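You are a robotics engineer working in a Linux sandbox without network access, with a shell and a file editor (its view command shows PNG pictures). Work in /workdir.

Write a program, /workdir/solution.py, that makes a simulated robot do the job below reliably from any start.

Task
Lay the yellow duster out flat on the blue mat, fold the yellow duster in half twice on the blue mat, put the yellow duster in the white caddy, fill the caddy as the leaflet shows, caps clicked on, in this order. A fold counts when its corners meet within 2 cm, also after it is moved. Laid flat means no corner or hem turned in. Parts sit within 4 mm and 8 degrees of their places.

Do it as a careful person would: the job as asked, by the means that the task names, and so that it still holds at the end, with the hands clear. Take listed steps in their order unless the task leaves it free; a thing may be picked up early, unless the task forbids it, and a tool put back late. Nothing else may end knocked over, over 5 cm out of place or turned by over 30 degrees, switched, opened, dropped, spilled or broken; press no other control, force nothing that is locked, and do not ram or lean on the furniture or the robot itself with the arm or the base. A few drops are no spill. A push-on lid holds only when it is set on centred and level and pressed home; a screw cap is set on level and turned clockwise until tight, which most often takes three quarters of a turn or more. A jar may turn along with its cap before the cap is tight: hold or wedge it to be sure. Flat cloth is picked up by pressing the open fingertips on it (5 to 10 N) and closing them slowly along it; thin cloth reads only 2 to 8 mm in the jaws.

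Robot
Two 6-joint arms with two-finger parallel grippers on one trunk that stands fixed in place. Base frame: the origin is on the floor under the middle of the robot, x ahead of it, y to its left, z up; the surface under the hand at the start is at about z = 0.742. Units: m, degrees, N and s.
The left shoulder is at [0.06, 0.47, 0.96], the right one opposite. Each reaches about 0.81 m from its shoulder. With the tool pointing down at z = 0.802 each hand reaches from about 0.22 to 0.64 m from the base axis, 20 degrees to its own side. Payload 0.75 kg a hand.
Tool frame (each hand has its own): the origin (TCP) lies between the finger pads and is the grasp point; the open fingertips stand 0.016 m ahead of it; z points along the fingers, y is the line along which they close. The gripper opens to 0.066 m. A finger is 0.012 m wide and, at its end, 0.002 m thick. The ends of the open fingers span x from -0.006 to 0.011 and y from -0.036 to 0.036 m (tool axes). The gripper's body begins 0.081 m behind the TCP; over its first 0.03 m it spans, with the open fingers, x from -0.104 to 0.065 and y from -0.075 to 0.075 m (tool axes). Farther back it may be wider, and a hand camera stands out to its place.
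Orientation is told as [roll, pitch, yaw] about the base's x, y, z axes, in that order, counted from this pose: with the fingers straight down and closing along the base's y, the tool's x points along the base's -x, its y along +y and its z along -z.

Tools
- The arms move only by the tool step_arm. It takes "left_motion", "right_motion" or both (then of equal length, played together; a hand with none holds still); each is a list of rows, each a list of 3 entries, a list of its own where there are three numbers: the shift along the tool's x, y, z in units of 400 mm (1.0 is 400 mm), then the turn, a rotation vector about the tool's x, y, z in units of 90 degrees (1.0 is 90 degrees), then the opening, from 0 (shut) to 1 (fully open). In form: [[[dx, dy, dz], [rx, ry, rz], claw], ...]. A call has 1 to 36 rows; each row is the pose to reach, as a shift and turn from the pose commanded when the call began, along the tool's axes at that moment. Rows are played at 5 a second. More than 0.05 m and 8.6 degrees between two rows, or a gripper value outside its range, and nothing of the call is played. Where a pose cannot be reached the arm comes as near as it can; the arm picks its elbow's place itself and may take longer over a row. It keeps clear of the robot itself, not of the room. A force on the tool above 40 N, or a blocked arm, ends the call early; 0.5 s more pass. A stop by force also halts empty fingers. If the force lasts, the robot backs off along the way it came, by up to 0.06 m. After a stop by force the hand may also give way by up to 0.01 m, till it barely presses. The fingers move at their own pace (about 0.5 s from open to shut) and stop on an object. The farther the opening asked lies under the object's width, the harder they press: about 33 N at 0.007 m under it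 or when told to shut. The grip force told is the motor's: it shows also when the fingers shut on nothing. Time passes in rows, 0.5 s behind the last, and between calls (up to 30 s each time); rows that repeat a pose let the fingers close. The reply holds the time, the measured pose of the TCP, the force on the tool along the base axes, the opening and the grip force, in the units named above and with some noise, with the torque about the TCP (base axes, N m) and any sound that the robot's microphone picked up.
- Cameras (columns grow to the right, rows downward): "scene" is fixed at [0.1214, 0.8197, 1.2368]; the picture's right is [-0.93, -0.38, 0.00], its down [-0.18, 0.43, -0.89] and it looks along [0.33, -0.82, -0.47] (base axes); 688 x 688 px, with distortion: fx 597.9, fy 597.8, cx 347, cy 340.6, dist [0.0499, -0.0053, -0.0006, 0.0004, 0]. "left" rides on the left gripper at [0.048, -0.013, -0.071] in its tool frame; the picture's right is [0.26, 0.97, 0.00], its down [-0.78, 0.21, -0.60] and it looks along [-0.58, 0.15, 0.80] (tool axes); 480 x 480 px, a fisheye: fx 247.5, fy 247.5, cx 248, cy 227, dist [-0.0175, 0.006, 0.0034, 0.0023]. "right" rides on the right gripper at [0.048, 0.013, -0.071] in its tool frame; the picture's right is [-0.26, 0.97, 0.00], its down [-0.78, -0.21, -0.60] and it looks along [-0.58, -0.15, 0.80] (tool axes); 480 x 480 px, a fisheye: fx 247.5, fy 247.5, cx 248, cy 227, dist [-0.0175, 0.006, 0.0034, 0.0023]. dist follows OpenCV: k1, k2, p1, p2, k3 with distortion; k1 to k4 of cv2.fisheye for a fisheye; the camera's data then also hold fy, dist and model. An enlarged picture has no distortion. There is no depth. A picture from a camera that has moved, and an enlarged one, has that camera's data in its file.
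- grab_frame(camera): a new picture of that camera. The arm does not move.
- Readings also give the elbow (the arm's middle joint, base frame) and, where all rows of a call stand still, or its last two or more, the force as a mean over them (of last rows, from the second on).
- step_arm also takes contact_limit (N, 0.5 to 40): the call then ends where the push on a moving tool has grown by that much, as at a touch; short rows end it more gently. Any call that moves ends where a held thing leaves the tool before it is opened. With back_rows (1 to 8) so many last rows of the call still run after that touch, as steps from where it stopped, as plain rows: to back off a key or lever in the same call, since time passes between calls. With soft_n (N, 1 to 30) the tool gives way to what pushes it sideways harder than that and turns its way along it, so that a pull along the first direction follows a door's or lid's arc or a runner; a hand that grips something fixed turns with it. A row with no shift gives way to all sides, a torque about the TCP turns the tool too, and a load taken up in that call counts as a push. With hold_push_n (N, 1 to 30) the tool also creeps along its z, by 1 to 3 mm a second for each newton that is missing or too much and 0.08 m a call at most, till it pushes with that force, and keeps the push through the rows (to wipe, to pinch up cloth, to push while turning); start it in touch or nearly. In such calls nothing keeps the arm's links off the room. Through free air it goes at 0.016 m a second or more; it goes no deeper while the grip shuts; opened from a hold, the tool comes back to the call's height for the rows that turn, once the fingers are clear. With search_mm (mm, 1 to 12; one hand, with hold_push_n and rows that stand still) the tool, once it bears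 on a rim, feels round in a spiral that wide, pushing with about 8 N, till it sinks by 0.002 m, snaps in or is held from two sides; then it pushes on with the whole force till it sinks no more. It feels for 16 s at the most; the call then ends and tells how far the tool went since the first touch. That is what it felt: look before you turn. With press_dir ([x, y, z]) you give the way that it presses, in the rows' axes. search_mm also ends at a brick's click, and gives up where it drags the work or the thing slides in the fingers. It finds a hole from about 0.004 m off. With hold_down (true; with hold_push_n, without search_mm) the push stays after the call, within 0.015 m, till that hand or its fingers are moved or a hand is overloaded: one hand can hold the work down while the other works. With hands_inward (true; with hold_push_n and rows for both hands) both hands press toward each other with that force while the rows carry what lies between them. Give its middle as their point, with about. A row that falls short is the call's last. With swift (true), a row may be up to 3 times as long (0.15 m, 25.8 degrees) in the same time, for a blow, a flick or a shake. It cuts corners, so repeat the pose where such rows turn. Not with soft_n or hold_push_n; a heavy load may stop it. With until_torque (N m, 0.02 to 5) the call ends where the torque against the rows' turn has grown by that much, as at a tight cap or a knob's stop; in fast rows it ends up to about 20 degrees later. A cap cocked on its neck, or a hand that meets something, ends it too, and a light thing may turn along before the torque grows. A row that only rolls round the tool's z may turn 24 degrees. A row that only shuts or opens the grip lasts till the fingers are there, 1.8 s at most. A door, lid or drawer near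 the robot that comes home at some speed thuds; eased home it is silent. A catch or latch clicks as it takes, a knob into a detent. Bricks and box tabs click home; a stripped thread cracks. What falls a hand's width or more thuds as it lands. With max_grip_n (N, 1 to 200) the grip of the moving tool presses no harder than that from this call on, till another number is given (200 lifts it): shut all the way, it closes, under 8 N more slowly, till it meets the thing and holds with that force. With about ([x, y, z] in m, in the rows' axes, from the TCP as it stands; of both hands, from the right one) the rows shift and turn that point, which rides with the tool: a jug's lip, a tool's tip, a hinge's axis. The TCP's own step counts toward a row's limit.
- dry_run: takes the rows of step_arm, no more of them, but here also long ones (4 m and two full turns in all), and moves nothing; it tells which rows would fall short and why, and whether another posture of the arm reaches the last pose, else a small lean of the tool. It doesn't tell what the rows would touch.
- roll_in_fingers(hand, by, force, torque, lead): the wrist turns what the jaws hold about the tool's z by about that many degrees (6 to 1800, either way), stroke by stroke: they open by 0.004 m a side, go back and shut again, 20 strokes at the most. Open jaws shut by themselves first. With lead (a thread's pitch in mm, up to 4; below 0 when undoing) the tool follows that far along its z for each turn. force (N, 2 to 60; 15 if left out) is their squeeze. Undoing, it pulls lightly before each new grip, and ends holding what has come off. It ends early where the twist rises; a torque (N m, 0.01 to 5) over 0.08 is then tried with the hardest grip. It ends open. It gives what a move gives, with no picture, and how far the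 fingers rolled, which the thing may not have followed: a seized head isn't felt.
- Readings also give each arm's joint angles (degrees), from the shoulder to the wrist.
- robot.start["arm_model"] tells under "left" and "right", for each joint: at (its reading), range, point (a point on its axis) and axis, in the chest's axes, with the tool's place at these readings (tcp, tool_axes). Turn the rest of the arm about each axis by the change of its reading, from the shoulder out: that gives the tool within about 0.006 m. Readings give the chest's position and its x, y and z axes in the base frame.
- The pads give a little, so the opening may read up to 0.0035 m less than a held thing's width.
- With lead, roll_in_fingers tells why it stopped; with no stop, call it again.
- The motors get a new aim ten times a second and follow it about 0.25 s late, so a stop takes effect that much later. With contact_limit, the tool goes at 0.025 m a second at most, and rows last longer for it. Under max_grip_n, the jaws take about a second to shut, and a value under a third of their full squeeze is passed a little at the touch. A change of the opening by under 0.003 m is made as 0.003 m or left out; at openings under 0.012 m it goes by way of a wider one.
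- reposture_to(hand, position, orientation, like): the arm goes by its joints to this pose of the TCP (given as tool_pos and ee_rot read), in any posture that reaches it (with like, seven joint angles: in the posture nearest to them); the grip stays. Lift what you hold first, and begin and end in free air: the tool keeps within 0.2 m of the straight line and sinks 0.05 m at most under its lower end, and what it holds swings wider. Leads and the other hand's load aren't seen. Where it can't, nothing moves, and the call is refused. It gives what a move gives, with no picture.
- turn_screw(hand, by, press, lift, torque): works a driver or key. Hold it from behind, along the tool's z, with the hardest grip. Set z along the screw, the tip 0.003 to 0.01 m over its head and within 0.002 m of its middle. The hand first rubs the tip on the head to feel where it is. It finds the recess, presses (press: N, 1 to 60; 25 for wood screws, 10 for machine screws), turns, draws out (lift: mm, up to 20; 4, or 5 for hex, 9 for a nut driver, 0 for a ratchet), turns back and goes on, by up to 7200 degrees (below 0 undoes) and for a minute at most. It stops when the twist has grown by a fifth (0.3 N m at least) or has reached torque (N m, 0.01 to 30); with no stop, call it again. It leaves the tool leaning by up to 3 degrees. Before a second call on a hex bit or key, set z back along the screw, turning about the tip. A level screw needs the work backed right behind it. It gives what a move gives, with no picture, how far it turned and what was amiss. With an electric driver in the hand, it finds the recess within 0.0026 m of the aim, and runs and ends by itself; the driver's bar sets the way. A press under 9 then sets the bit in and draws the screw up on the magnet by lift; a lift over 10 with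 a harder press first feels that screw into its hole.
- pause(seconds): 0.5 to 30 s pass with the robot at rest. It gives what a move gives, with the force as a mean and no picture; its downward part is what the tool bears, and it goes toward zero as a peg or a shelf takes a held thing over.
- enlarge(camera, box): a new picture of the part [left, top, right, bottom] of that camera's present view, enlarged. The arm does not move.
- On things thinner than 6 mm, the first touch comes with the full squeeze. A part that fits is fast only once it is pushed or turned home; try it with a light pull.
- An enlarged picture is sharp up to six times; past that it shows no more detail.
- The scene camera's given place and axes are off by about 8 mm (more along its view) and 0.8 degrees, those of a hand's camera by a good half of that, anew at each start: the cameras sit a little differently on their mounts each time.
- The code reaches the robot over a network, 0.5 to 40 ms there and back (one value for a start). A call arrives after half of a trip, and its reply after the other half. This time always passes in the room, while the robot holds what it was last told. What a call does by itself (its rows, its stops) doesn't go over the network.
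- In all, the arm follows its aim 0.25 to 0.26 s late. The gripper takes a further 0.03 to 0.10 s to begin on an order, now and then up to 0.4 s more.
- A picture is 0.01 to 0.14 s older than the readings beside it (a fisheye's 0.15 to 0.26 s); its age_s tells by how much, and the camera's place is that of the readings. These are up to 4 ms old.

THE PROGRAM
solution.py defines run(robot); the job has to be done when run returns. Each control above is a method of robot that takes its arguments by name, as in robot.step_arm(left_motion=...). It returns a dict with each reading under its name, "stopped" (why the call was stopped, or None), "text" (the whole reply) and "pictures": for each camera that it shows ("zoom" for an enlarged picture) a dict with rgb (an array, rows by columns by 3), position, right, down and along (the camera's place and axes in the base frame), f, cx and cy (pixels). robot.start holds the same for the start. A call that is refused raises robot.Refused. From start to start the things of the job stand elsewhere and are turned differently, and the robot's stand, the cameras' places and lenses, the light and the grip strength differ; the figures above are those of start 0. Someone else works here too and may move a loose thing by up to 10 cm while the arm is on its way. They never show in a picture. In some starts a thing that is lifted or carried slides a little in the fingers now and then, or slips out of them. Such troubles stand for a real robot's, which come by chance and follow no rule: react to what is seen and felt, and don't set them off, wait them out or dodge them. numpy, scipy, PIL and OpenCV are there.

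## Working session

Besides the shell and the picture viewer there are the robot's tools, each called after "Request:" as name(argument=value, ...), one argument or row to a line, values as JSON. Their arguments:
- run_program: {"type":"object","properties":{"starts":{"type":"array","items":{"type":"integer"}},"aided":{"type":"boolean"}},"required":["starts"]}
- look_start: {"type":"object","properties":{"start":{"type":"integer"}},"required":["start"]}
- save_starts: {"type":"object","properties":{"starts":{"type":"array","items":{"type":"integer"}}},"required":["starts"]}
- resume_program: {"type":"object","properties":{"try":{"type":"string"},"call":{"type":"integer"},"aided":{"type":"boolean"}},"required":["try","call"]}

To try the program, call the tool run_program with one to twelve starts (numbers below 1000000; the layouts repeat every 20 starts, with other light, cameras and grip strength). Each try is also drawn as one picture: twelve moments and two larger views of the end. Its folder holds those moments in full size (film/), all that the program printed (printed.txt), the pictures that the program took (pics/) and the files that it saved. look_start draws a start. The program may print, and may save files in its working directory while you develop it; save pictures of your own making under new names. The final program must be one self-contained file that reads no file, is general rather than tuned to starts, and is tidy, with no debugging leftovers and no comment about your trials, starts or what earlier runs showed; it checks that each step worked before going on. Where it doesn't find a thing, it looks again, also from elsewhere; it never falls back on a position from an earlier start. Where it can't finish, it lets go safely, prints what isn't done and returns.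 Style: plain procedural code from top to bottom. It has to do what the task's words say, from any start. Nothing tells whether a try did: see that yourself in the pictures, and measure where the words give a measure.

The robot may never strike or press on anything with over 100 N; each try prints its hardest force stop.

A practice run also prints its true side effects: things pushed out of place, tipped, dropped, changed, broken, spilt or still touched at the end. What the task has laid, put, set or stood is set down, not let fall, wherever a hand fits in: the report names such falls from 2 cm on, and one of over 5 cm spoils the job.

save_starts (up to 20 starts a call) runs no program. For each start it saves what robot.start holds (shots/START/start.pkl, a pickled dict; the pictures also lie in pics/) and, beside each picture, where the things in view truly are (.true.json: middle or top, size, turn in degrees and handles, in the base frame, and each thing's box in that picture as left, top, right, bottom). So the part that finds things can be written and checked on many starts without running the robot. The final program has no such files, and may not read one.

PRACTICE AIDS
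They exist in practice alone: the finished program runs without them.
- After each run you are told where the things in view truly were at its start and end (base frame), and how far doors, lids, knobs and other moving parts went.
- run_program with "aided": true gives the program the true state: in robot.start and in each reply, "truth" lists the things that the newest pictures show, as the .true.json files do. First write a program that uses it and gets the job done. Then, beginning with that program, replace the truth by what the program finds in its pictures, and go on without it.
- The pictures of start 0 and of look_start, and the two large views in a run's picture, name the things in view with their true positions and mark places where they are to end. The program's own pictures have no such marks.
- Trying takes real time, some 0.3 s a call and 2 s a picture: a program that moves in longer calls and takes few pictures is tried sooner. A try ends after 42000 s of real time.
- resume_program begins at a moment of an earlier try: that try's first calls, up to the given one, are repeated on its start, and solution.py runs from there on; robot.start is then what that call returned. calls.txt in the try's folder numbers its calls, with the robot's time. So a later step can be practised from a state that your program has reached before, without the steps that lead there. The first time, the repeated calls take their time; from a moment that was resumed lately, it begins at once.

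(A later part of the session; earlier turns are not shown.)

```bash
cd /workdir && ls && wc -l src/*.py dev/e15.py dev/devtools.py && cat build.py
```

```text
build.py
dev
mont.py
peeks.py
pics
runs
shots
snaps.py
solution.py
src
start0
v
    30 src/a_head.py
   162 src/b_kin.py
   201 src/c_motion.py
   143 src/d_camera.py
   149 src/e_calib.py
   101 src/f_clear.py
   216 src/g_clothsee.py
   278 src/h_clothdo.py
   182 src/i_unfold.py
   227 src/j_fold.py
   278 src/k_partsee.py
   481 src/l_partdo.py
    39 dev/e15.py
   133 dev/devtools.py
  2620 total
import sys, glob
# build.py [experiment.py]: concatenates src/*.py (+ devtools + experiment) into solution.py
code=''.join(open(f).read() for f in sorted(glob.glob('/workdir/src/*.py')))
lib=code+open('/workdir/dev/devtools.py').read()
open('/workdir/dev/sol.py','w').write(lib)
if len(sys.argv)>1: code=lib+'\n'+open(sys.argv[1]).read()+'\ndef run(robot):\n    dev_run(robot, body)\n'
else:
    import re
    code=re.sub(r'(?m)^.*#DBG\n','',code).rstrip()+'\n'
compile(code,'solution.py','exec')
open('/workdir/solution.py','w').write(code)
```

```bash
cd /workdir && cat src/a_head.py src/c_motion.py
```

```text
"""Lay out and fold the duster, put it in the caddy, then stand the cleaning kit in the caddy's wells.

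Lengths are in metres and angles in degrees unless a name says otherwise. All poses are true poses in
the base frame: the motion layer makes up for joint offsets, sag and friction.
"""
import cv2
import numpy as np
from scipy import ndimage, signal
from scipy.optimize import least_squares
from scipy.spatial.transform import Rotation

HANDS = ("left", "right")
SIDE = {"left": 1, "right": -1}
OTHER = {"left": "right", "right": "left"}
UP = np.array([0.0, 0.0, 1.0])

MAT_Z = 0.742
TABLE_Z = 0.740
MAT_HALF = np.array([0.2193, 0.2143])

JAW = 0.066
TIP = np.array([0.0025, 0.0, 0.016])     # middle of the fingertips, tool frame

S = {}                                   # everything that is learnt while the program runs


class GiveUp(Exception):
    """A step cannot be finished."""


# ---------------------------------------------------------------- motion

FRICTION = np.radians([0.28, 0.27, 0.48, 0.14, 0.14, 0.34])     # how far a moving joint trails its command, without load


def begin(robot):
    start = robot.start
    chest = np.array(start["chest position"])
    S.clear()
    S.update(robot=robot, shoulder={}, offset={}, mount={}, mount_read={}, command={}, aim={}, lead={},
             joints={}, lens=start["pictures"], gain={}, scene_fix=np.zeros(6), parts={}, tables={}, adrift=set(), clicks=0)
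    S.update({"last seen": {}, "stowed": set(), "side shift": np.zeros(3)})
    for hand in HANDS:
        S["shoulder"][hand] = np.round(chest, 2) + [0.06, 0.47 * SIDE[hand], 0]
        S["offset"][hand] = np.zeros(6)
        S["lead"][hand] = np.zeros(6)
    take_readings(start)
    for hand in HANDS:
        p, R = read_pose(hand)
        picture = start["pictures"][hand]
        S["mount_read"][hand] = (R.T @ (picture["position"] - p), R.T @ camera_axes(picture))
        S["mount"][hand] = np.zeros(6)
        S["aim"][hand] = (p, R, min(start[hand + "_grip_width"], JAW))
        lose_track(hand)


def read_pose(hand):
    reply = S["reply"]
    R = Rotation.from_euler("xyz", reply[hand + "_ee_rot"], degrees=True).as_matrix() @ DOWN
    return np.array(reply[hand + "_tool_pos"]), R


def take_readings(reply):
    S["reply"] = reply
    S["clicks"] += any(sound in str(reply.get("heard")) for sound in ("click", "snap"))
    for hand in HANDS:
        told = np.radians(np.delete(reply[hand + "_joint angles"], 2))
        S["joints"][hand] = inverse(hand, *read_pose(hand), told)


def pose(hand):
    """Where the TCP truly is, and its axes."""
    return forward(hand, S["joints"][hand] + S["offset"][hand])[:2]


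def width(hand):
    return S["reply"][hand + "_grip_width"]


def tcp_for(tips, R):
    """The TCP that puts the middle of the fingertips at tips."""
    return np.asarray(tips, float) - R @ TIP


def friction(hand, q):
    return FRICTION + [0, 0.5, 0, 0, 0, 0] * np.abs(sag(hand, q))


def command_for(hand, q):
    """The pose to command so that the motors come to the angles q."""
    return forward(hand, q - sag(hand, q) + friction(hand, q) * S["lead"][hand])[:2]


def lose_track(hand, opening=None):
    """After a move that the robot ended or steered by itself, go on from where the hand is."""
    S["aim"][hand] = (*pose(hand), S["aim"][hand][2] if opening is None else opening)
    S["lead"][hand] = np.zeros(6)
    S["command"][hand] = command_for(hand, S["joints"][hand])
    S["adrift"].add(hand)


def find_track(hand):
    """In free air, command a pose outright, so that the commanded pose is known again and the wrist is not flipped."""
    q = inverse(hand, *read_pose(hand))
    p, R = command_for(hand, q)
    try:
        reply = S["robot"].reposture_to(hand=hand, position=p.tolist(), like=np.insert(np.degrees(q), 2, 0).tolist(),
                                        orientation=Rotation.from_matrix(R @ DOWN).as_euler("xyz", degrees=True).tolist())
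    except S["robot"].Refused:
        return
    take_readings(reply)
    S["command"][hand] = (p, R)
    S["adrift"].discard(hand)


def send(rows, **options):
    """Play commanded poses (position, axes, opening), as many for each hand. Returns why it stopped, or None."""
    count = len(next(iter(rows.values())))
    size = int(np.ceil(count / np.ceil(count / 36)))
    for first in range(0, count, size):
        motions = {}
        for hand, poses in rows.items():
            p0, R0 = S["command"][hand]
            motions[hand + "_motion"] = [
                [(R0.T @ (p - p0) / 0.4).tolist(), (rotlog(R0.T @ R) / (np.pi / 2)).tolist(),
                 float(np.clip(opening / JAW, 0, 1))] for p, R, opening in poses[first:first + size]]
        reply = S["robot"].step_arm(**motions, **options)
        take_readings(reply)
        stopped = reply["stopped"] or ("out of reach" if "out of reach" in reply["text"] else None)
        for hand, poses in rows.items():
            S["command"][hand] = poses[first:first + size][-1][:2]
            if stopped or "hold_push_n" in options:
                lose_track(hand, poses[first:first + size][-1][2])
        if stopped:
            return stopped
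    return None


def follow(paths, hold=0, **options):
    """Move through true poses, one a row, and then rest for hold rows."""
    rows = {}
    for hand, path in paths.items():
        before = inverse(hand, *S["aim"][hand][:2], S["joints"][hand])
        rows[hand] = []
        for p, R, opening in path:
            q = inverse(hand, p, R, before)
            lead = S["lead"][hand]
            extra = (lead - np.clip(lead, -1, 1)) * np.exp(-np.abs(q - before).max() / np.radians(12))
            S["lead"][hand] = np.clip(lead + (q - before) / np.radians(0.12), np.minimum(extra, 0) - 1, np.maximum(extra, 0) + 1)
            rows[hand].append((*command_for(hand, q - S["offset"][hand]), opening))
            before = q
        S["aim"][hand] = path[-1]
    rows = split_long_rows(rows, 3 if options.get("swift") else 1)
    return send({hand: r + [r[-1]] * hold for hand, r in rows.items()}, **options)


def blend(a, b, t):
    return a[0] + (b[0] - a[0]) * t, a[1] @ rotvec(rotlog(a[1].T @ b[1]) * t), a[2] + (b[2] - a[2]) * t


def stride(a, b, step, turn):
    return max(norm(b[0] - a[0]) / step, np.degrees(norm(rotlog(a[1].T @ b[1]))) / turn)


def split_long_rows(rows, scale):
    last = {hand: (*S["command"][hand], r[0][2]) for hand, r in rows.items()}
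    out = {hand: [] for hand in rows}
    for i in range(len(next(iter(rows.values())))):
        parts = int(max(stride(last[h], rows[h][i], 0.0495 * scale, 8.5 * scale) for h in rows)) + 1
        for hand in rows:
            out[hand] += [blend(last[hand], rows[hand][i], k / parts) for k in range(1, parts + 1)]
            last[hand] = rows[hand][i]
    return out


def move(goals, step=0.042, turn=7.2, hold=0, **options):
    """Move hands along straight lines through waypoints (position, axes, opening); None keeps a value."""
    ways = {}
    for hand, points in goals.items():
        ways[hand] = [S["aim"][hand]]
        for point in points if isinstance(points, list) else [points]:
            point = tuple(point) + (None,) * (3 - len(point))
            ways[hand].append(tuple(old if new is None else new for old, new in zip(ways[hand][-1], point)))
    legs = max(len(way) for way in ways.values()) - 1
    for way in ways.values():
        way += [way[-1]] * (legs + 1 - len(way))
    lengths = [max(max(stride(w[i], w[i + 1], step, turn), abs(w[i + 1][2] - w[i][2]) / 0.03, 1e-3)
                   for w in ways.values()) for i in range(legs)]
    ends = np.cumsum([0] + lengths)
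    count = int(np.ceil(ends[-1] + (1.0 if ends[-1] > 1 else 0)))
    pace = np.minimum(1, np.minimum(np.arange(count) + 0.7, (count - np.arange(count) - 0.5) / 1.3))
    marks = np.interp(np.cumsum(pace) / pace.sum() * ends[-1], ends, np.arange(legs + 1))
    paths = {hand: [blend(way[min(int(m), legs - 1)], way[min(int(m), legs - 1) + 1], m - min(int(m), legs - 1))
                    for m in marks] for hand, way in ways.items()}
    return follow(paths, hold, **options)


def set_jaws(openings, rows=1, hold=0, **options):
    """Open or shut the fingers over so many rows while the arms hold their commands."""
    poses = {}
    for hand, opening in openings.items():
        p, R, before = S["aim"][hand]
        poses[hand] = [(*S["command"][hand], o) for o in list(np.linspace(before, opening, rows + 1)[1:]) + [opening] * hold]
        S["aim"][hand] = (p, R, opening)
    return send(poses, **options)


def miss(hand):
    """From where the TCP is to where it should be."""
    return S["aim"][hand][0] - pose(hand)[0]


def settle(hands, tolerance=0.001, tries=3, slack=0.0):
    """Take out what sag and friction have left of the error, in free air. The height may stay off by slack."""
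    for _ in range(tries):
        rows = {}
        for hand in hands:
            p, R, opening = S["aim"][hand]
            p = p - np.clip(miss(hand)[2], -slack, slack) * UP
            if norm(p - pose(hand)[0]) < tolerance and norm(rotlog(R.T @ pose(hand)[1])) < np.radians(1):
                continue
            now = S["joints"][hand]
            q = inverse(hand, p, R, now) - S["offset"][hand]
            lead = (inverse(hand, *S["command"][hand], now) + sag(hand, now) - now) / friction(hand, now)
            way = np.sign(q - now) * (np.abs(q - now) > np.radians(0.07))
            S["lead"][hand] = np.where(way == 0, 0.8 * lead, way * np.clip(way * lead, 0.85, 3))
            rows[hand] = [(*command_for(hand, q), opening)]
        if not rows:
            return
        send(split_long_rows(rows, 1))
```

```bash
cd /workdir && cat src/h_clothdo.py src/j_fold.py
```

```text
# ---------------------------------------------------------------- handling the duster

V = {}  #DBG
CLOTH_GRIP = 18
LAYER = 0.0013
STROKING = 0.01                          # how far the fingers are open for a stroke


def tips_at(xy, z, R, opening):
    return tcp_for(at_height(xy, z), R), R, opening


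def yaw_of(R):
    """The heading of a tool, apart from its lean."""
    axis = np.cross(R[:, 2], -UP)
    upright = rotvec(unit(axis) * np.arccos(np.clip(-R[2, 2], -1, 1))) @ R
    return angle_of(-upright[:, 0])


def pinch_options(hand, xy, ridge, opening, strict=1.0, wish=None, slides=()):
    """Poses for a pinch at xy whose ridge runs about along a heading, as (cost, pose), the cheapest first.

    The fingers catch best when they lean. They can also make the given slides from there."""
    options, room = [], obstacles()
    toward, ground = bearing(hand, xy), ground_at(xy)
    shifts = [np.zeros(3)] + [at_height(slide, 0) for slide in slides]
    for off in np.r_[-90:270:15, -7.5, 7.5, 172.5, 187.5]:
        heading = toward + wrap(ridge + off - toward)
        least = least_tilt(hand, [at_height(xy, ground + z) + shift for z in (0.01, 0.06) for shift in shifts], heading, 50, 0.006)
        for tilt in [] if least is None else sorted({max(least, tilt) for tilt in (0, 12, 18, 24, 27, 30, 36, 42)}):
            p, R, _ = goal = tips_at(xy, ground + 0.0055 * np.sin(np.radians(tilt)) - 0.001, facing(heading, tilt), opening)
            clear = min(gap(fine_balls(p + shift, R, opening), room) for shift in shifts + [0.04 * UP])
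            if clear > 0.002 and all(reachable(hand, p + shift, R) for shift in shifts):
                cost = strict * (wrap(off, 180) / 25) ** 2 + ((tilt - 18) / (40 if tilt > 18 else 14)) ** 2 + 2 * max(0, 1 - clear / 0.025) ** 2
                options.append((cost + (wrap(heading - (toward if wish is None else wish)) / 90) ** 2, goal))
    return sorted(options, key=lambda option: option[0])


def corner_options(hand, at, inward, inset, opening, strict=1.0, wish=None, slides=()):
    """The fingers straddle the corner and fold it along its bisector, from which it springs flat again."""
    return pinch_options(hand, at + inset * inward, angle_of(inward), opening, strict, wish, slides)


def pair_poses(options):
    """The cheapest choice of an option for each hand that keeps the arms apart, as (cost, poses), or None."""
    if len(options) < 2:
        return next(((cost, {hand: goal}) for hand in options for cost, goal in options[hand]), None)
    balls = {hand: [arm_balls(hand, *goal) for _, goal in options[hand][:60]] for hand in HANDS}
    pairs = sorted((options["left"][i][0] + options["right"][j][0], i, j)
                   for i in range(len(balls["left"])) for j in range(len(balls["right"])))
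    for cost, i, j in pairs:
        if gap(balls["left"][i], balls["right"][j]) > 0.016:
            return cost, {"left": options["left"][i][1], "right": options["right"][j][1]}
    return None


def slid(goal, by):
    return goal[0] + at_height(by, 0), goal[1], goal[2]


def shifted(hands, shifts):
    return {hand: slid(S["aim"][hand], shifts[hand]) for hand in hands}


def press_down(goals, force):
    """From just above, bring the fingertips to bear. Tells whether that went without a stop."""
    settle(list(goals), 0.002, 1)
    return not move({hand: pressed(hand, goal, force) for hand, goal in goals.items()}, step=0.008)


def nip(goals, force, gives):
    """Press the fingertips down, slide them by what the pinch takes up of the cloth, and draw them together."""
    if press_down(goals, force):
        if gives:
            move(shifted(goals, gives), step=0.006)
        for _ in range(3):
            set_jaws({hand: 0.0 for hand in goals}, hold=1, max_grip_n=CLOTH_GRIP)
            if all(width(hand) < 0.0008 or S["reply"][hand + "_grip_force"] > 0.7 * CLOTH_GRIP for hand in goals):
                break
    dbg('nip', *[(h[0], round(np.degrees(np.arccos(-g[1][2, 2]))), round(yaw_of(g[1])), width(h), S['reply'][h + '_grip_force'], (miss(h) * 1000).round().tolist()) for h, g in goals.items()])  #DBG


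def approach(goals):
    """Take hands to just above their poses, and an idle hand out of the way."""
    ways = {hand: [raised(goal, 0.05), raised(goal, 0.02), raised(goal, 0.011)] for hand, goal in goals.items()}
    if all(norm(S["aim"][hand][0] - way[0][0]) < 0.07 and hand not in S["adrift"] for hand, way in ways.items()):
        move(ways)
    else:
        travel({hand: ways.get(hand, rest_pose(hand)) for hand in HANDS})


def pinch(goals, gives=None, force=6):
    """Pinch up the duster. Tells whether every hand has cloth; if not, all let go."""
    approach(goals)
    nip(goals, force, gives)
    missed = {hand: (*goal[:2], goal[2] + 0.008) for hand, goal in goals.items() if not has_cloth(hand)}
    if missed:
        move({hand: (goal[0] + 0.02 * UP,) for hand, goal in missed.items()}, step=0.02)
        set_jaws({hand: goal[2] for hand, goal in missed.items()})
        move({hand: raised(goal, 0.011) for hand, goal in missed.items()}, step=0.02)
        nip(missed, 10, gives)
    if all(has_cloth(hand) for hand in goals):
        move({hand: (at_height(S["aim"][hand][0], goal[0][2] + 0.025), goal[1]) for hand, goal in goals.items()}, step=0.02)
    if all(has_cloth(hand) for hand in goals):
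        return True
    dbg('MISSED')  #DBG
    let_go(goals)
    return False


def unpinch(goals, slides=None):
    """Press the held cloth down and spread the fingers on it, so that the ridge between them lies flat again."""
    shut = {hand: (*goal[:2], 0.0) for hand, goal in goals.items()}
    move({hand: raised(goal, 0.011) for hand, goal in shut.items()}, step=0.01)
    press_down(shut, 4)
    set_jaws({hand: goal[2] for hand, goal in goals.items()}, rows=4, hold=1)
    if slides:
        move(shifted(goals, slides), step=0.006)
    move({hand: (S["aim"][hand][0] + 0.045 * UP,) for hand in goals}, step=0.02)


def at_most(vector, length):
    return vector * min(1.0, length / (norm(vector) + 1e-9))


def stroke(goals, slides):
    """From just above, slide the uppermost layer of the duster with the fingertips. Friction in the joints may lift them off on the way."""
    if not press_down(goals, V['s_force']):
        return
    left, touch = dict(slides), {hand: pose(hand)[0][2] for hand in goals}
    for most in (0.006, 0.012, 0.015, 0.015, 0.015):
        before = {hand: pose(hand)[0] for hand in goals if norm(left[hand]) > 0.0018}
        if not before or move({hand: raised(slid(S["aim"][hand], at_most(left[hand], most)), min(0.0, touch[hand] + 0.001 - p[2]))
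                               for hand, p in before.items()}, step=0.006):
            break
        for hand, p in before.items():
            left[hand] = left[hand] - (pose(hand)[0] - p)[:2] * (pose(hand)[0][2] < touch[hand] + 0.003)
    dbg('stroked', *[(h[0], (slides[h] * 1000).round().tolist(), (left[h] * 1000).round().tolist(), round((touch[h] - goals[h][0][2]) * 1000), round((pose(h)[0][2] - touch[h]) * 1000)) for h in goals])  #DBG


def lifted_off(goals, height):
    """The poses at a height straight over where the hands have got to."""
    return {hand: (at_height(pose(hand)[0], goal[0][2] + height), *goal[1:]) for hand, goal in goals.items()}


def has_cloth(hand):
    return 0.0008 < width(hand) < 0.02


def let_go(hands, opening=0.045):
    """Open the fingers and lift them off."""
    set_jaws({h: opening for h in hands})
    move({h: (S["aim"][h][0] - 0.02 * S["aim"][h][1][:, 2] + 0.04 * UP,) for h in hands}, step=0.03)


def holding(hand, xy, height, yaw, lean=10, swing=0.0):
    """A pose with the shut fingertips at xy, so high over the mat, leaning as nearly so far as the reach allows.

    It leans away from the shoulder, or with swing that much more toward the tool's own heading."""
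    toward = bearing(hand, xy) + swing * wrap(yaw - bearing(hand, xy), 180)
    steepest = None
    for tilt in sorted(np.arange(0, 66, 2.5), key=lambda tilt: abs(tilt - lean)):
        goal = tips_at(xy, MAT_Z + height, facing(toward, tilt, np.clip(wrap(yaw - toward), -150, 150)), 0.0)
        body = hand_balls(goal[0], goal[1], 0.045)
        if steepest is None or (body[:, 2] - body[:, 3])[body[:, 3] > 0.02].min() > MAT_Z + 0.006:
            if reachable(hand, goal[0], goal[1], 0.008):
                return goal
            steepest = goal if steepest is None or goal[1][2, 2] > steepest[1][2, 2] else steepest
    if swing > 0:
        return holding(hand, xy, height, yaw, lean, swing - 0.25)
    if norm(xy - S["shoulder"][hand][:2]) < 0.5:
        steepest = tips_at(xy, MAT_Z + height, facing(toward, 0, np.clip(wrap(yaw - toward), -150, 150)), 0.0)
    p = pulled_in(hand, steepest[0], steepest[1], 0)
    if norm(p - steepest[0]) > 0.004: dbg('short', hand, np.round(xy, 3), round(height, 3), norm(p - steepest[0]).round(3))  #DBG
    return p, steepest[1], 0.0


def carry(ways, step=0.04, **options):
    """Take the fingertips through waypoints (xy, height, yaw), leaning the hands apart as far as needed."""
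    for lean, swing in ((10, 0), (20, 0), (30, 0), (30, 1), (35, 1), (40, 1), (40, 0.5), (45, 1)):
        poses = {hand: [holding(hand, *point, lean, swing) for point in way] for hand, way in ways.items()}
        if way_gap(poses) > 0.015:
            break
    if lean > 10: dbg('lean', lean, swing, way_gap(poses).round(3))  #DBG
    return move(poses, step=step, **options)


def grip_of(hand):
    """Where the fingertips are meant to be, and the tool's heading."""
    p, R, _ = S["aim"][hand]
    return (p + R @ TIP)[:2], yaw_of(R)


def line_ways(marks):
    """Waypoints for two hands that hold a line.

    A mark is the line's middle, height, heading (right to left) and length."""
    (left, left_yaw), (right, right_yaw) = grip_of("left"), grip_of("right")
    first = angle_of(left - right)
    return {hand: [(np.asarray(middle) + SIDE[hand] * span / 2 * direction(heading), height, yaw + wrap(heading - first))
                   for middle, height, heading, span in marks] for hand, yaw in zip(HANDS, (left_yaw, right_yaw))}


def hang_up(middle, height, heading, slack=0.0, **options):
    """Lift the held line, turn it and take it to a place."""
    left, right = grip_of("left")[0], grip_of("right")[0]
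    start, first = (left + right) / 2, angle_of(left - right)
    return carry(line_ways([(start + t * (middle - start), h * height, first + t * wrap(heading - first), norm(left - right) - slack)
                            for t, h in ((0, 0.4), (0.15, 0.75), (0.4, 1), (0.7, 1), (1, 1))]), **options)


def held_span():
    return norm(grip_of("left")[0] - grip_of("right")[0])


def work_centre():
    """Where the middle of the flat duster is to lie: on the mat, in reach of both hands, and away from the parts."""
    slack = MAT_HALF - SIDE_LENGTH / 2 - 0.02
    return S["mat"][:2] + np.clip([0.45 - S["mat"][0], -0.015 - 0.4 * max(0.0, S["mat"][:2].sum() - 0.6)], -slack, slack)


def drag_out(hand):
    """Let the duster hang from one hand, then draw it down along the mat's diagonal."""
    side, centre = SIDE[hand], work_centre()
    start = np.array([max(centre[0] - 0.15, S["mat"][0] - 0.18), centre[1] - side * 0.14])
    for reach in np.arange(0.16, 0.0, -0.02):
        end = centre + [0.15, side * reach]
        if room_gap(holding(hand, end, 0.02, bearing(hand, end))) > 0.04:
            break
    here, yaw = grip_of(hand)
    other = {OTHER[hand]: [rest_pose(OTHER[hand])] * 3}
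    move({hand: [holding(hand, here, h, yaw + t * wrap(bearing(hand, here) - yaw), 35 * t) for h, t in ((0.15, 0.2), (0.3, 0.6), (0.5, 1))], **other})
    if has_cloth(hand):
        move({hand: holding(hand, start, 0.44, bearing(hand, start), 35)}, hold=2)
        points = [(start + t * (end - start), h) for t, h in ((0.4, 0.24), (0.85, 0.05), (1, 0.022))]
        carry({hand: [(xy, h, bearing(hand, xy)) for xy, h in points]})
    held = has_cloth(hand)
    let_go([hand])
    return held


def stretch(most):
    """Draw the hands apart till the duster is taut between them. Returns their distance then."""
    def apart(by, **options):
        return move({h: (S["aim"][h][0] + [0, SIDE[h] * by / 2, 0],) for h in HANDS}, **options)

    apart(0.016, step=0.004)
    if most > held_span() and apart(most - held_span(), step=0.005, contact_limit=5):
        dbg('taut', round(held_span(), 3))  #DBG
        for hand in HANDS:
            find_track(hand)
        return held_span() - 0.006
    return held_span()


def lay_down(start, end, height, heading, span, hold=0):
    """Draw the hanging duster down from start to end, with the held line clear of what stands about."""
    room = obstacles()
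    for slack, aside in [(slack, aside) for slack in np.arange(0, max(0.001, span - 0.29), 0.02) for aside in (0, 0.012, -0.012, 0.024, -0.024)]:
        ways = line_ways([(start + t * (end - start + [0, aside]), max(0.022, h * height), heading, span - min(1, 1.3 * t) * slack)
                          for t, h in ((0.05, 0.88), (0.45, 0.46), (0.86, 0.11), (1, 0))])
        if span < 0.3 or min(gap(fine_balls(*holding(hand, *point)[:2], 0.045), room) for hand in HANDS for point in ways[hand][1:]) > 0.012:
            break
    carry(ways, step=0.035, hold=hold)
    dbg('laid', round(slack + abs(aside), 3), *[(width(h), (miss(h) * 1000).round().tolist()) for h in HANDS])  #DBG


def still_held():
    """Tells whether both hands still have the duster. If only one has, that one lays it down."""
    holders = [hand for hand in HANDS if has_cloth(hand)]
    if len(holders) < 2:
        dbg('LOST', holders)  #DBG
        let_go([hand for hand in HANDS if hand not in holders])
    if len(holders) == 1:
        drag_out(holders[0])
    return len(holders) == 2


# ---------------------------------------------------------------- folding the duster and putting it away

LAYING = ((0.08, 0.145), (0.35, 0.10), (0.6, 0.055), (0.8, 0.03), (1, 0.02))      # share of the way, and the fingertips' height there


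def tipped(R, toward, by):
    """Tool axes swung so that the fingers point more toward a direction of the plan."""
    return rotvec(np.radians(by) * np.cross(at_height(toward, 0), UP)) @ R


def pointing(hand, xy, height, R, toward, wish):
    """A pose with the shut fingertips at xy, swung toward a direction as nearly by the wished angle, and sideways as little, as reach and room allow."""
    room, side = obstacles(), direction(angle_of(toward) + 90)
    swings = [(by, aside) for by in np.arange(-50, 51, 2.5) for aside in np.arange(-40, 41, 2.5)]
    for by, aside in sorted(swings, key=lambda swing: (swing[0] - wish) ** 2 + 2 * swing[1] ** 2):
        goal = tips_at(xy, MAT_Z + height, tipped(tipped(R, side, aside), toward, by), 0.0)
        if reachable(hand, *goal[:2], 0.004):
            body = fine_balls(*goal[:2], 0.012)
            if gap(body, room) > 0.005 and (body[:, 2] - body[:, 3])[body[:, 3] > 0].min() > MAT_Z + 0.004:
                return goal
    dbg('unreached', hand, np.round(xy, 3), height)  #DBG
    return holding(hand, xy, height, yaw_of(R))


def far_hand():
    """The hand that takes the far side of the strip for the second fold."""
    return "right" if S["mat"][1] < 0.035 else "left"


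def fold_over(start, end, heading, slack):
    """Lift the held line, so that the cloth falls in half, and lay it down along a way."""
    (left, _), (right, _) = grip_of("left"), grip_of("right")
    middle, back, half = (left + right) / 2, unit(start - end), (norm(left - right) - slack) / 2 * direction(heading)
    axes = {h: turn_z(wrap(heading - angle_of(left - right))) @ S["aim"][h][1] for h in HANDS}
    marks = [(middle, 0.1), (middle, 0.175), ((middle + start) / 2, 0.18), (start, 0.18)] + [(start + t * (end - start), h) for t, h in LAYING]
    inner = min(HANDS, key=lambda h: SIDE[h] * half[0])
    for _ in range(4):
        ways = {h: [pointing(h, xy + SIDE[h] * half, height, axes[h], back, 5) for xy, height in marks] for h in HANDS}
        if way_gap(ways) > 0.012:
            break
        axes[inner] = tipped(axes[inner], -SIDE[inner] * half, 4)
    move({h: way[:4] for h, way in ways.items()}, step=0.03, hold=2)
    peek('left', 'hang', 0.14)  #DBG
    if not still_held():
        return False
    move({h: way[4:] for h, way in ways.items()}, step=0.025, hold=1)
    peek('left', 'down', 0.14)  #DBG
    let_go(HANDS)
    return True


def first_fold(cloth):
    """Lift the duster by the middles of its sides and lay it down away from the robot, the lower half a little longer."""
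    near, far = by_nearness(cloth["corners"])
    middles = {h: far[h] + (near[h] - far[h]) * 9 / 16 for h in HANDS}
    across = unit(middles["left"] - middles["right"])
    middles = {h: edge_at(cloth, middles[h], -SIDE[h] * across) for h in HANDS}
    found = pair_poses({h: pinch_options(h, middles[h] - SIDE[h] * 0.013 * across, angle_of(across), 0.044, 20, -SIDE[h] * 90) for h in HANDS})
    snap(cloth, found and found[1], 'flat')  #DBG
    if not found or not pinch(found[1]):
        return False
    end = np.array([max(S["mat"][0] - MAT_HALF[0] + 0.025, 0.305) + 0.155, S["mat"][1] + np.clip(SIDE[far_hand()] * 0.06 - S["mat"][1], -0.03, 0.04)])
    return fold_over(end - [0.22, 0], end, 90, 0.002)


def loose_corner(cloth, side):
    """The near corner, on a side, of the rectangle round the folded duster, and the two outward directions there."""
    near, far = by_nearness(cloth["box"])
    return near[side], np.array([unit(near[side] - far[side]), unit(near[side] - near[OTHER[side]])])


def read_corner(hand, corner, sides, layers):
    """Look at the loose corners from close by. Returns that of the uppermost layer or None, and those that stand out under it."""
    view = look(hand, box_round(corner - 0.016 * sides.sum(0), 0.055))
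    at = at_height(corner, ground_at(corner - 0.03 * sides.sum(0)) + layers * LAYER + 0.002)
    top = top_corner(view, at, sides)
    lower = [point for point in outer_corners(view, at - layers * LAYER / 2 * UP, sides) if top is None or norm(point - top) > 0.007]
    DEV['log'][-1]['view'].update(tag='ply%d' % layers, at=at, sides=sides, top=top, lower=lower)  #DBG
    dbg('read', hand[0], top is not None and (top * 1000).round().tolist(), [(p * 1000).round().tolist() for p in lower])  #DBG
    return top, lower


def even_out(corners, layers, aside):
    """Stroke loose corners of the uppermost layer onto those below, which are uncovered first if need be.

    Returns for each hand the corners that were seen below, or None if the layer has not come to lie on them."""
    inward = {hand: -unit(sides.sum(0)) for hand, (_, sides) in corners.items()}
    found = pair_poses({h: corner_options(h, corners[h][0], inward[h], 0.026, STROKING, 3, angle_of(inward[h]), [0.03 * inward[h]]) for h in corners})
    if not found:
        return None
    hovers = {hand: raised((*goal[:2], JAW), 0.06) for hand, goal in found[1].items()}
    travel({hand: hovers.get(hand, rest_pose(hand)) for hand in HANDS}, hold=1)
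    below, open_hands = {}, list(corners)
    for attempt in range(6):
        goals, slides = {}, {}
        for hand in list(open_hands):
            top, lower = read_corner(hand, *corners[hand], layers)
            lower = sorted(lower, key=lambda point: point @ inward[hand])[:layers - 1]
            if top is None:
                continue
            if lower and (hand not in below or len(lower) >= len(below[hand])):
                below[hand] = np.array(lower)
            slide = below[hand].mean(0) + aside - top if hand in below else 0.02 * inward[hand]
            if norm(slide) < 0.0045 + 0.0007 * attempt:
                open_hands.remove(hand)
            else:
                p, R, _ = found[1][hand]
                goals[hand], slides[hand] = tips_at(top + V['s_in'] * inward[hand], (p + R @ TIP)[2] + layers * LAYER, R, STROKING), at_most(slide, 0.04)
        tcloth('even%d' % attempt)  #DBG
        if not open_hands or attempt == 5:
            break
        if goals:
            move({hand: [raised(goal, 0.035), raised(goal, 0.012)] for hand, goal in goals.items()}, step=0.025)
            stroke(goals, slides)
            move({hand: [goal, hovers[hand]] for hand, goal in lifted_off(goals, 0.025).items()}, step=0.025, hold=1)
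    if V['pat'] and layers == 4 and not open_hands:  #DBG
        p, R, _ = found[1][hand]  #DBG
        goal = tips_at(top + 0.01 * inward[hand], (p + R @ TIP)[2] + layers * LAYER, R, 0.0)  #DBG
        move({hand: [raised(goal, 0.035), raised(goal, 0.02)]}, step=0.025)  #DBG
        press_down({hand: goal}, 5)  #DBG
        move({hand: [lifted_off({hand: goal}, 0.025)[hand], hovers[hand]]}, step=0.025, hold=1)  #DBG
        read_corner(hand, *corners[hand], layers); tcloth('patted')  #DBG
    return None if open_hands else below


def hem_at(view, near, inward):
    """Where the duster begins, on the line through a point, and how far its lower layer lies bare there."""
    line = near + np.arange(-0.03, 0.03, 0.0005)[:, None] * inward
    seen = sample(cloth_mask(view).astype(np.float32), project(view, np.c_[line, np.full(len(line), MAT_Z + 0.001)])[None])[0]
    hem = line[np.argmax(seen > 0.5)]
    edge = top_edge(view, at_height(hem + 0.005 * inward, MAT_Z + 0.004), -inward)
    DEV['log'][-1]['view'].update(tag='hem', at=at_height(hem, MAT_Z), sides=np.array([-inward, direction(angle_of(inward) + 90)]), top=edge and edge[0], lower=[hem])  #DBG
    return hem, 0.0 if edge is None else (edge[0] - hem) @ inward


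def second_fold(cloth, hem):
    """Lift the strip by its middle and lay it down toward the caddy.

    At the open side the upper hem is pushed back, so that the fingertips pinch the lower one, which takes it along."""
    far, outer, inner = by_nearness(cloth["corners"])[1], far_hand(), OTHER[far_hand()]
    inward = -loose_corner(cloth, "left")[1][0]
    hem, crease = edge_at(cloth, hem, inward), edge_at(cloth, (far["left"] + far["right"]) / 2, -inward)

    def poses():
        leaning = [option for option in pinch_options(inner, hem + V['n_in'] * inward, angle_of(inward), 0.044, 20, angle_of(inward))
                   if -option[1][1][2, 2] < np.cos(np.radians(26))]
        found = pair_poses({inner: leaning, outer: pinch_options(outer, crease - 0.003 * inward, angle_of(inward), 0.044, 20, angle_of(inward))})
        return found and found[1]

    goals = poses()
    snap(cloth, goals, 'strip')  #DBG
    if not goals:
        return False
    travel({inner: raised(goals[inner], 0.05), outer: raised(slid(goals[outer], [0.01, SIDE[outer] * 0.17]), 0.13)}, hold=1)
    for attempt in range(3):
        hem, bare = hem_at(look(inner, box_round(hem + 0.01 * inward, 0.045)), hem, inward)
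        dbg('hem', hem.round(4), crease.round(4), 'bare', round(bare * 1000))  #DBG
        goals = poses() or goals
        if bare > V['bare'] or attempt == 2:
            break
        pushing = {inner: raised(slid(goals[inner], (max(0.0, bare) + 0.017 - V['n_in']) * inward), 2 * LAYER)}
        approach(pushing)
        stroke(pushing, {inner: (V['bare'] + 0.004 - max(0.0, bare)) * inward})
        move({inner: [lifted_off(pushing, 0.02)[inner], raised(goals[inner], 0.05)]}, step=0.025, hold=1)
    move({outer: [raised(slid(goals[outer], [0.01, SIDE[outer] * 0.06]), 0.06), raised(goals[outer], 0.05)]})
    if not pinch(goals, force=7):
        return False
    peek(inner, 'lifted', 0.059)  #DBG
    x = (grip_of("left")[0] + grip_of("right")[0])[0] / 2
    end = np.array([x, max(S["mat"][1] - MAT_HALF[1] + 0.035, -0.1) if outer == "right" else 0.0])
    reach = np.sqrt(0.72 ** 2 - (grip_of("right")[0][0] - S["shoulder"]["right"][0]) ** 2) + S["shoulder"]["right"][1]
    return fold_over(np.array([x, min(end[1] + 0.23, reach)]), end, 90 + SIDE[inner] * 90, V['slack2'])


def sweep_axes(hand, points, inward):
    """The most upright tool axes, closing along inward, that reach all the points; or None."""
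    for skew in (0, 7.5, 15, 22.5):
        heading = bearing(hand, points[0]) + wrap(angle_of(inward) + 90 - bearing(hand, points[0]), 180)
        heading += skew * np.sign(wrap(bearing(hand, points[0]) - heading))
        tilt = least_tilt(hand, points, heading, 45, 0.006, 7.5) or least_tilt(hand, points, heading, 45, 0.006)
        if tilt is not None:
            return facing(heading, tilt)
    return None


def sweep_up(hand, edge, inward, R, depth):
    """Pin all four layers with one fingertip, and with the other sweep their edge up against it. Tells whether they are held."""
    pin, thick = edge + depth * inward, 4 * LAYER
    along = R[:2, 1] * np.sign(R[:2, 1] @ inward)

    def bearing_pose(opening):
        roll = np.degrees(np.arcsin(thick / max(opening, 3.5 * thick)))
        height = ground_at(edge) + 0.0055 * np.sqrt(1 - R[2, 2] ** 2) - 0.001 + min(thick, opening / 3.5) / 2
        return tips_at(pin - along * max(opening, 0.006) / 2, height, tipped(R, along, roll), opening)

    first = bearing_pose(depth + 0.008)
    approach({hand: first})
    if not press_down({hand: first}, 8):
        return False
    follow({hand: [pressed(hand, bearing_pose(opening), 8) for opening in np.linspace(first[2], 0.006, 7)[1:]]}, max_grip_n=CLOTH_GRIP)
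    set_jaws({hand: 0.0}, hold=1, max_grip_n=CLOTH_GRIP)
    move({hand: tips_at(pin + 0.004 * inward, MAT_Z + 0.03, R, 0.0)}, step=0.015, hold=1)
    peek(hand, 'swept')  #DBG
    return has_cloth(hand)


def put_away(cloth, depth):
    """Take the folded duster up by its right side and draw it over the caddy's wall into the tray."""
    near, far = by_nearness(cloth["box"])
    centre, inward = cloth["box"].mean(0), unit(near["left"] - near["right"])
    edge = edge_at(cloth, centre, inward)
    pin, R = edge + depth * inward, sweep_axes("right", [at_height(edge + 0.01 * inward, MAT_Z + z) for z in (0.01, 0.05)], inward)
    snap(cloth, [edge], 'packet')  #DBG
    if R is None or not sweep_up("right", edge, inward, R, depth):
        let_go(["right"])
        return False
    back = direction(S["caddy"][2] + 90)
    R, last = turn_z(wrap(angle_of(back) - angle_of(inward))) @ R, S["caddy"][:2] + ((pin - centre) @ inward - 0.004) * back
    marks = [(pin - 0.04 * inward, 0.05), (last + 0.17 * back, 0.07), (last + 0.07 * back, 0.07), (last + 0.012 * back, 0.045), (last, 0.02)]
    way = [pointing("right", xy, height, R, back, 0) for xy, height in marks if (pin - xy) @ back > 0.03]
    move({"right": way}, step=0.02)
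    peek('right', 'in', 0.14)  #DBG
    held = has_cloth("right")
    let_go(["right"], 0.03)
    return held
```

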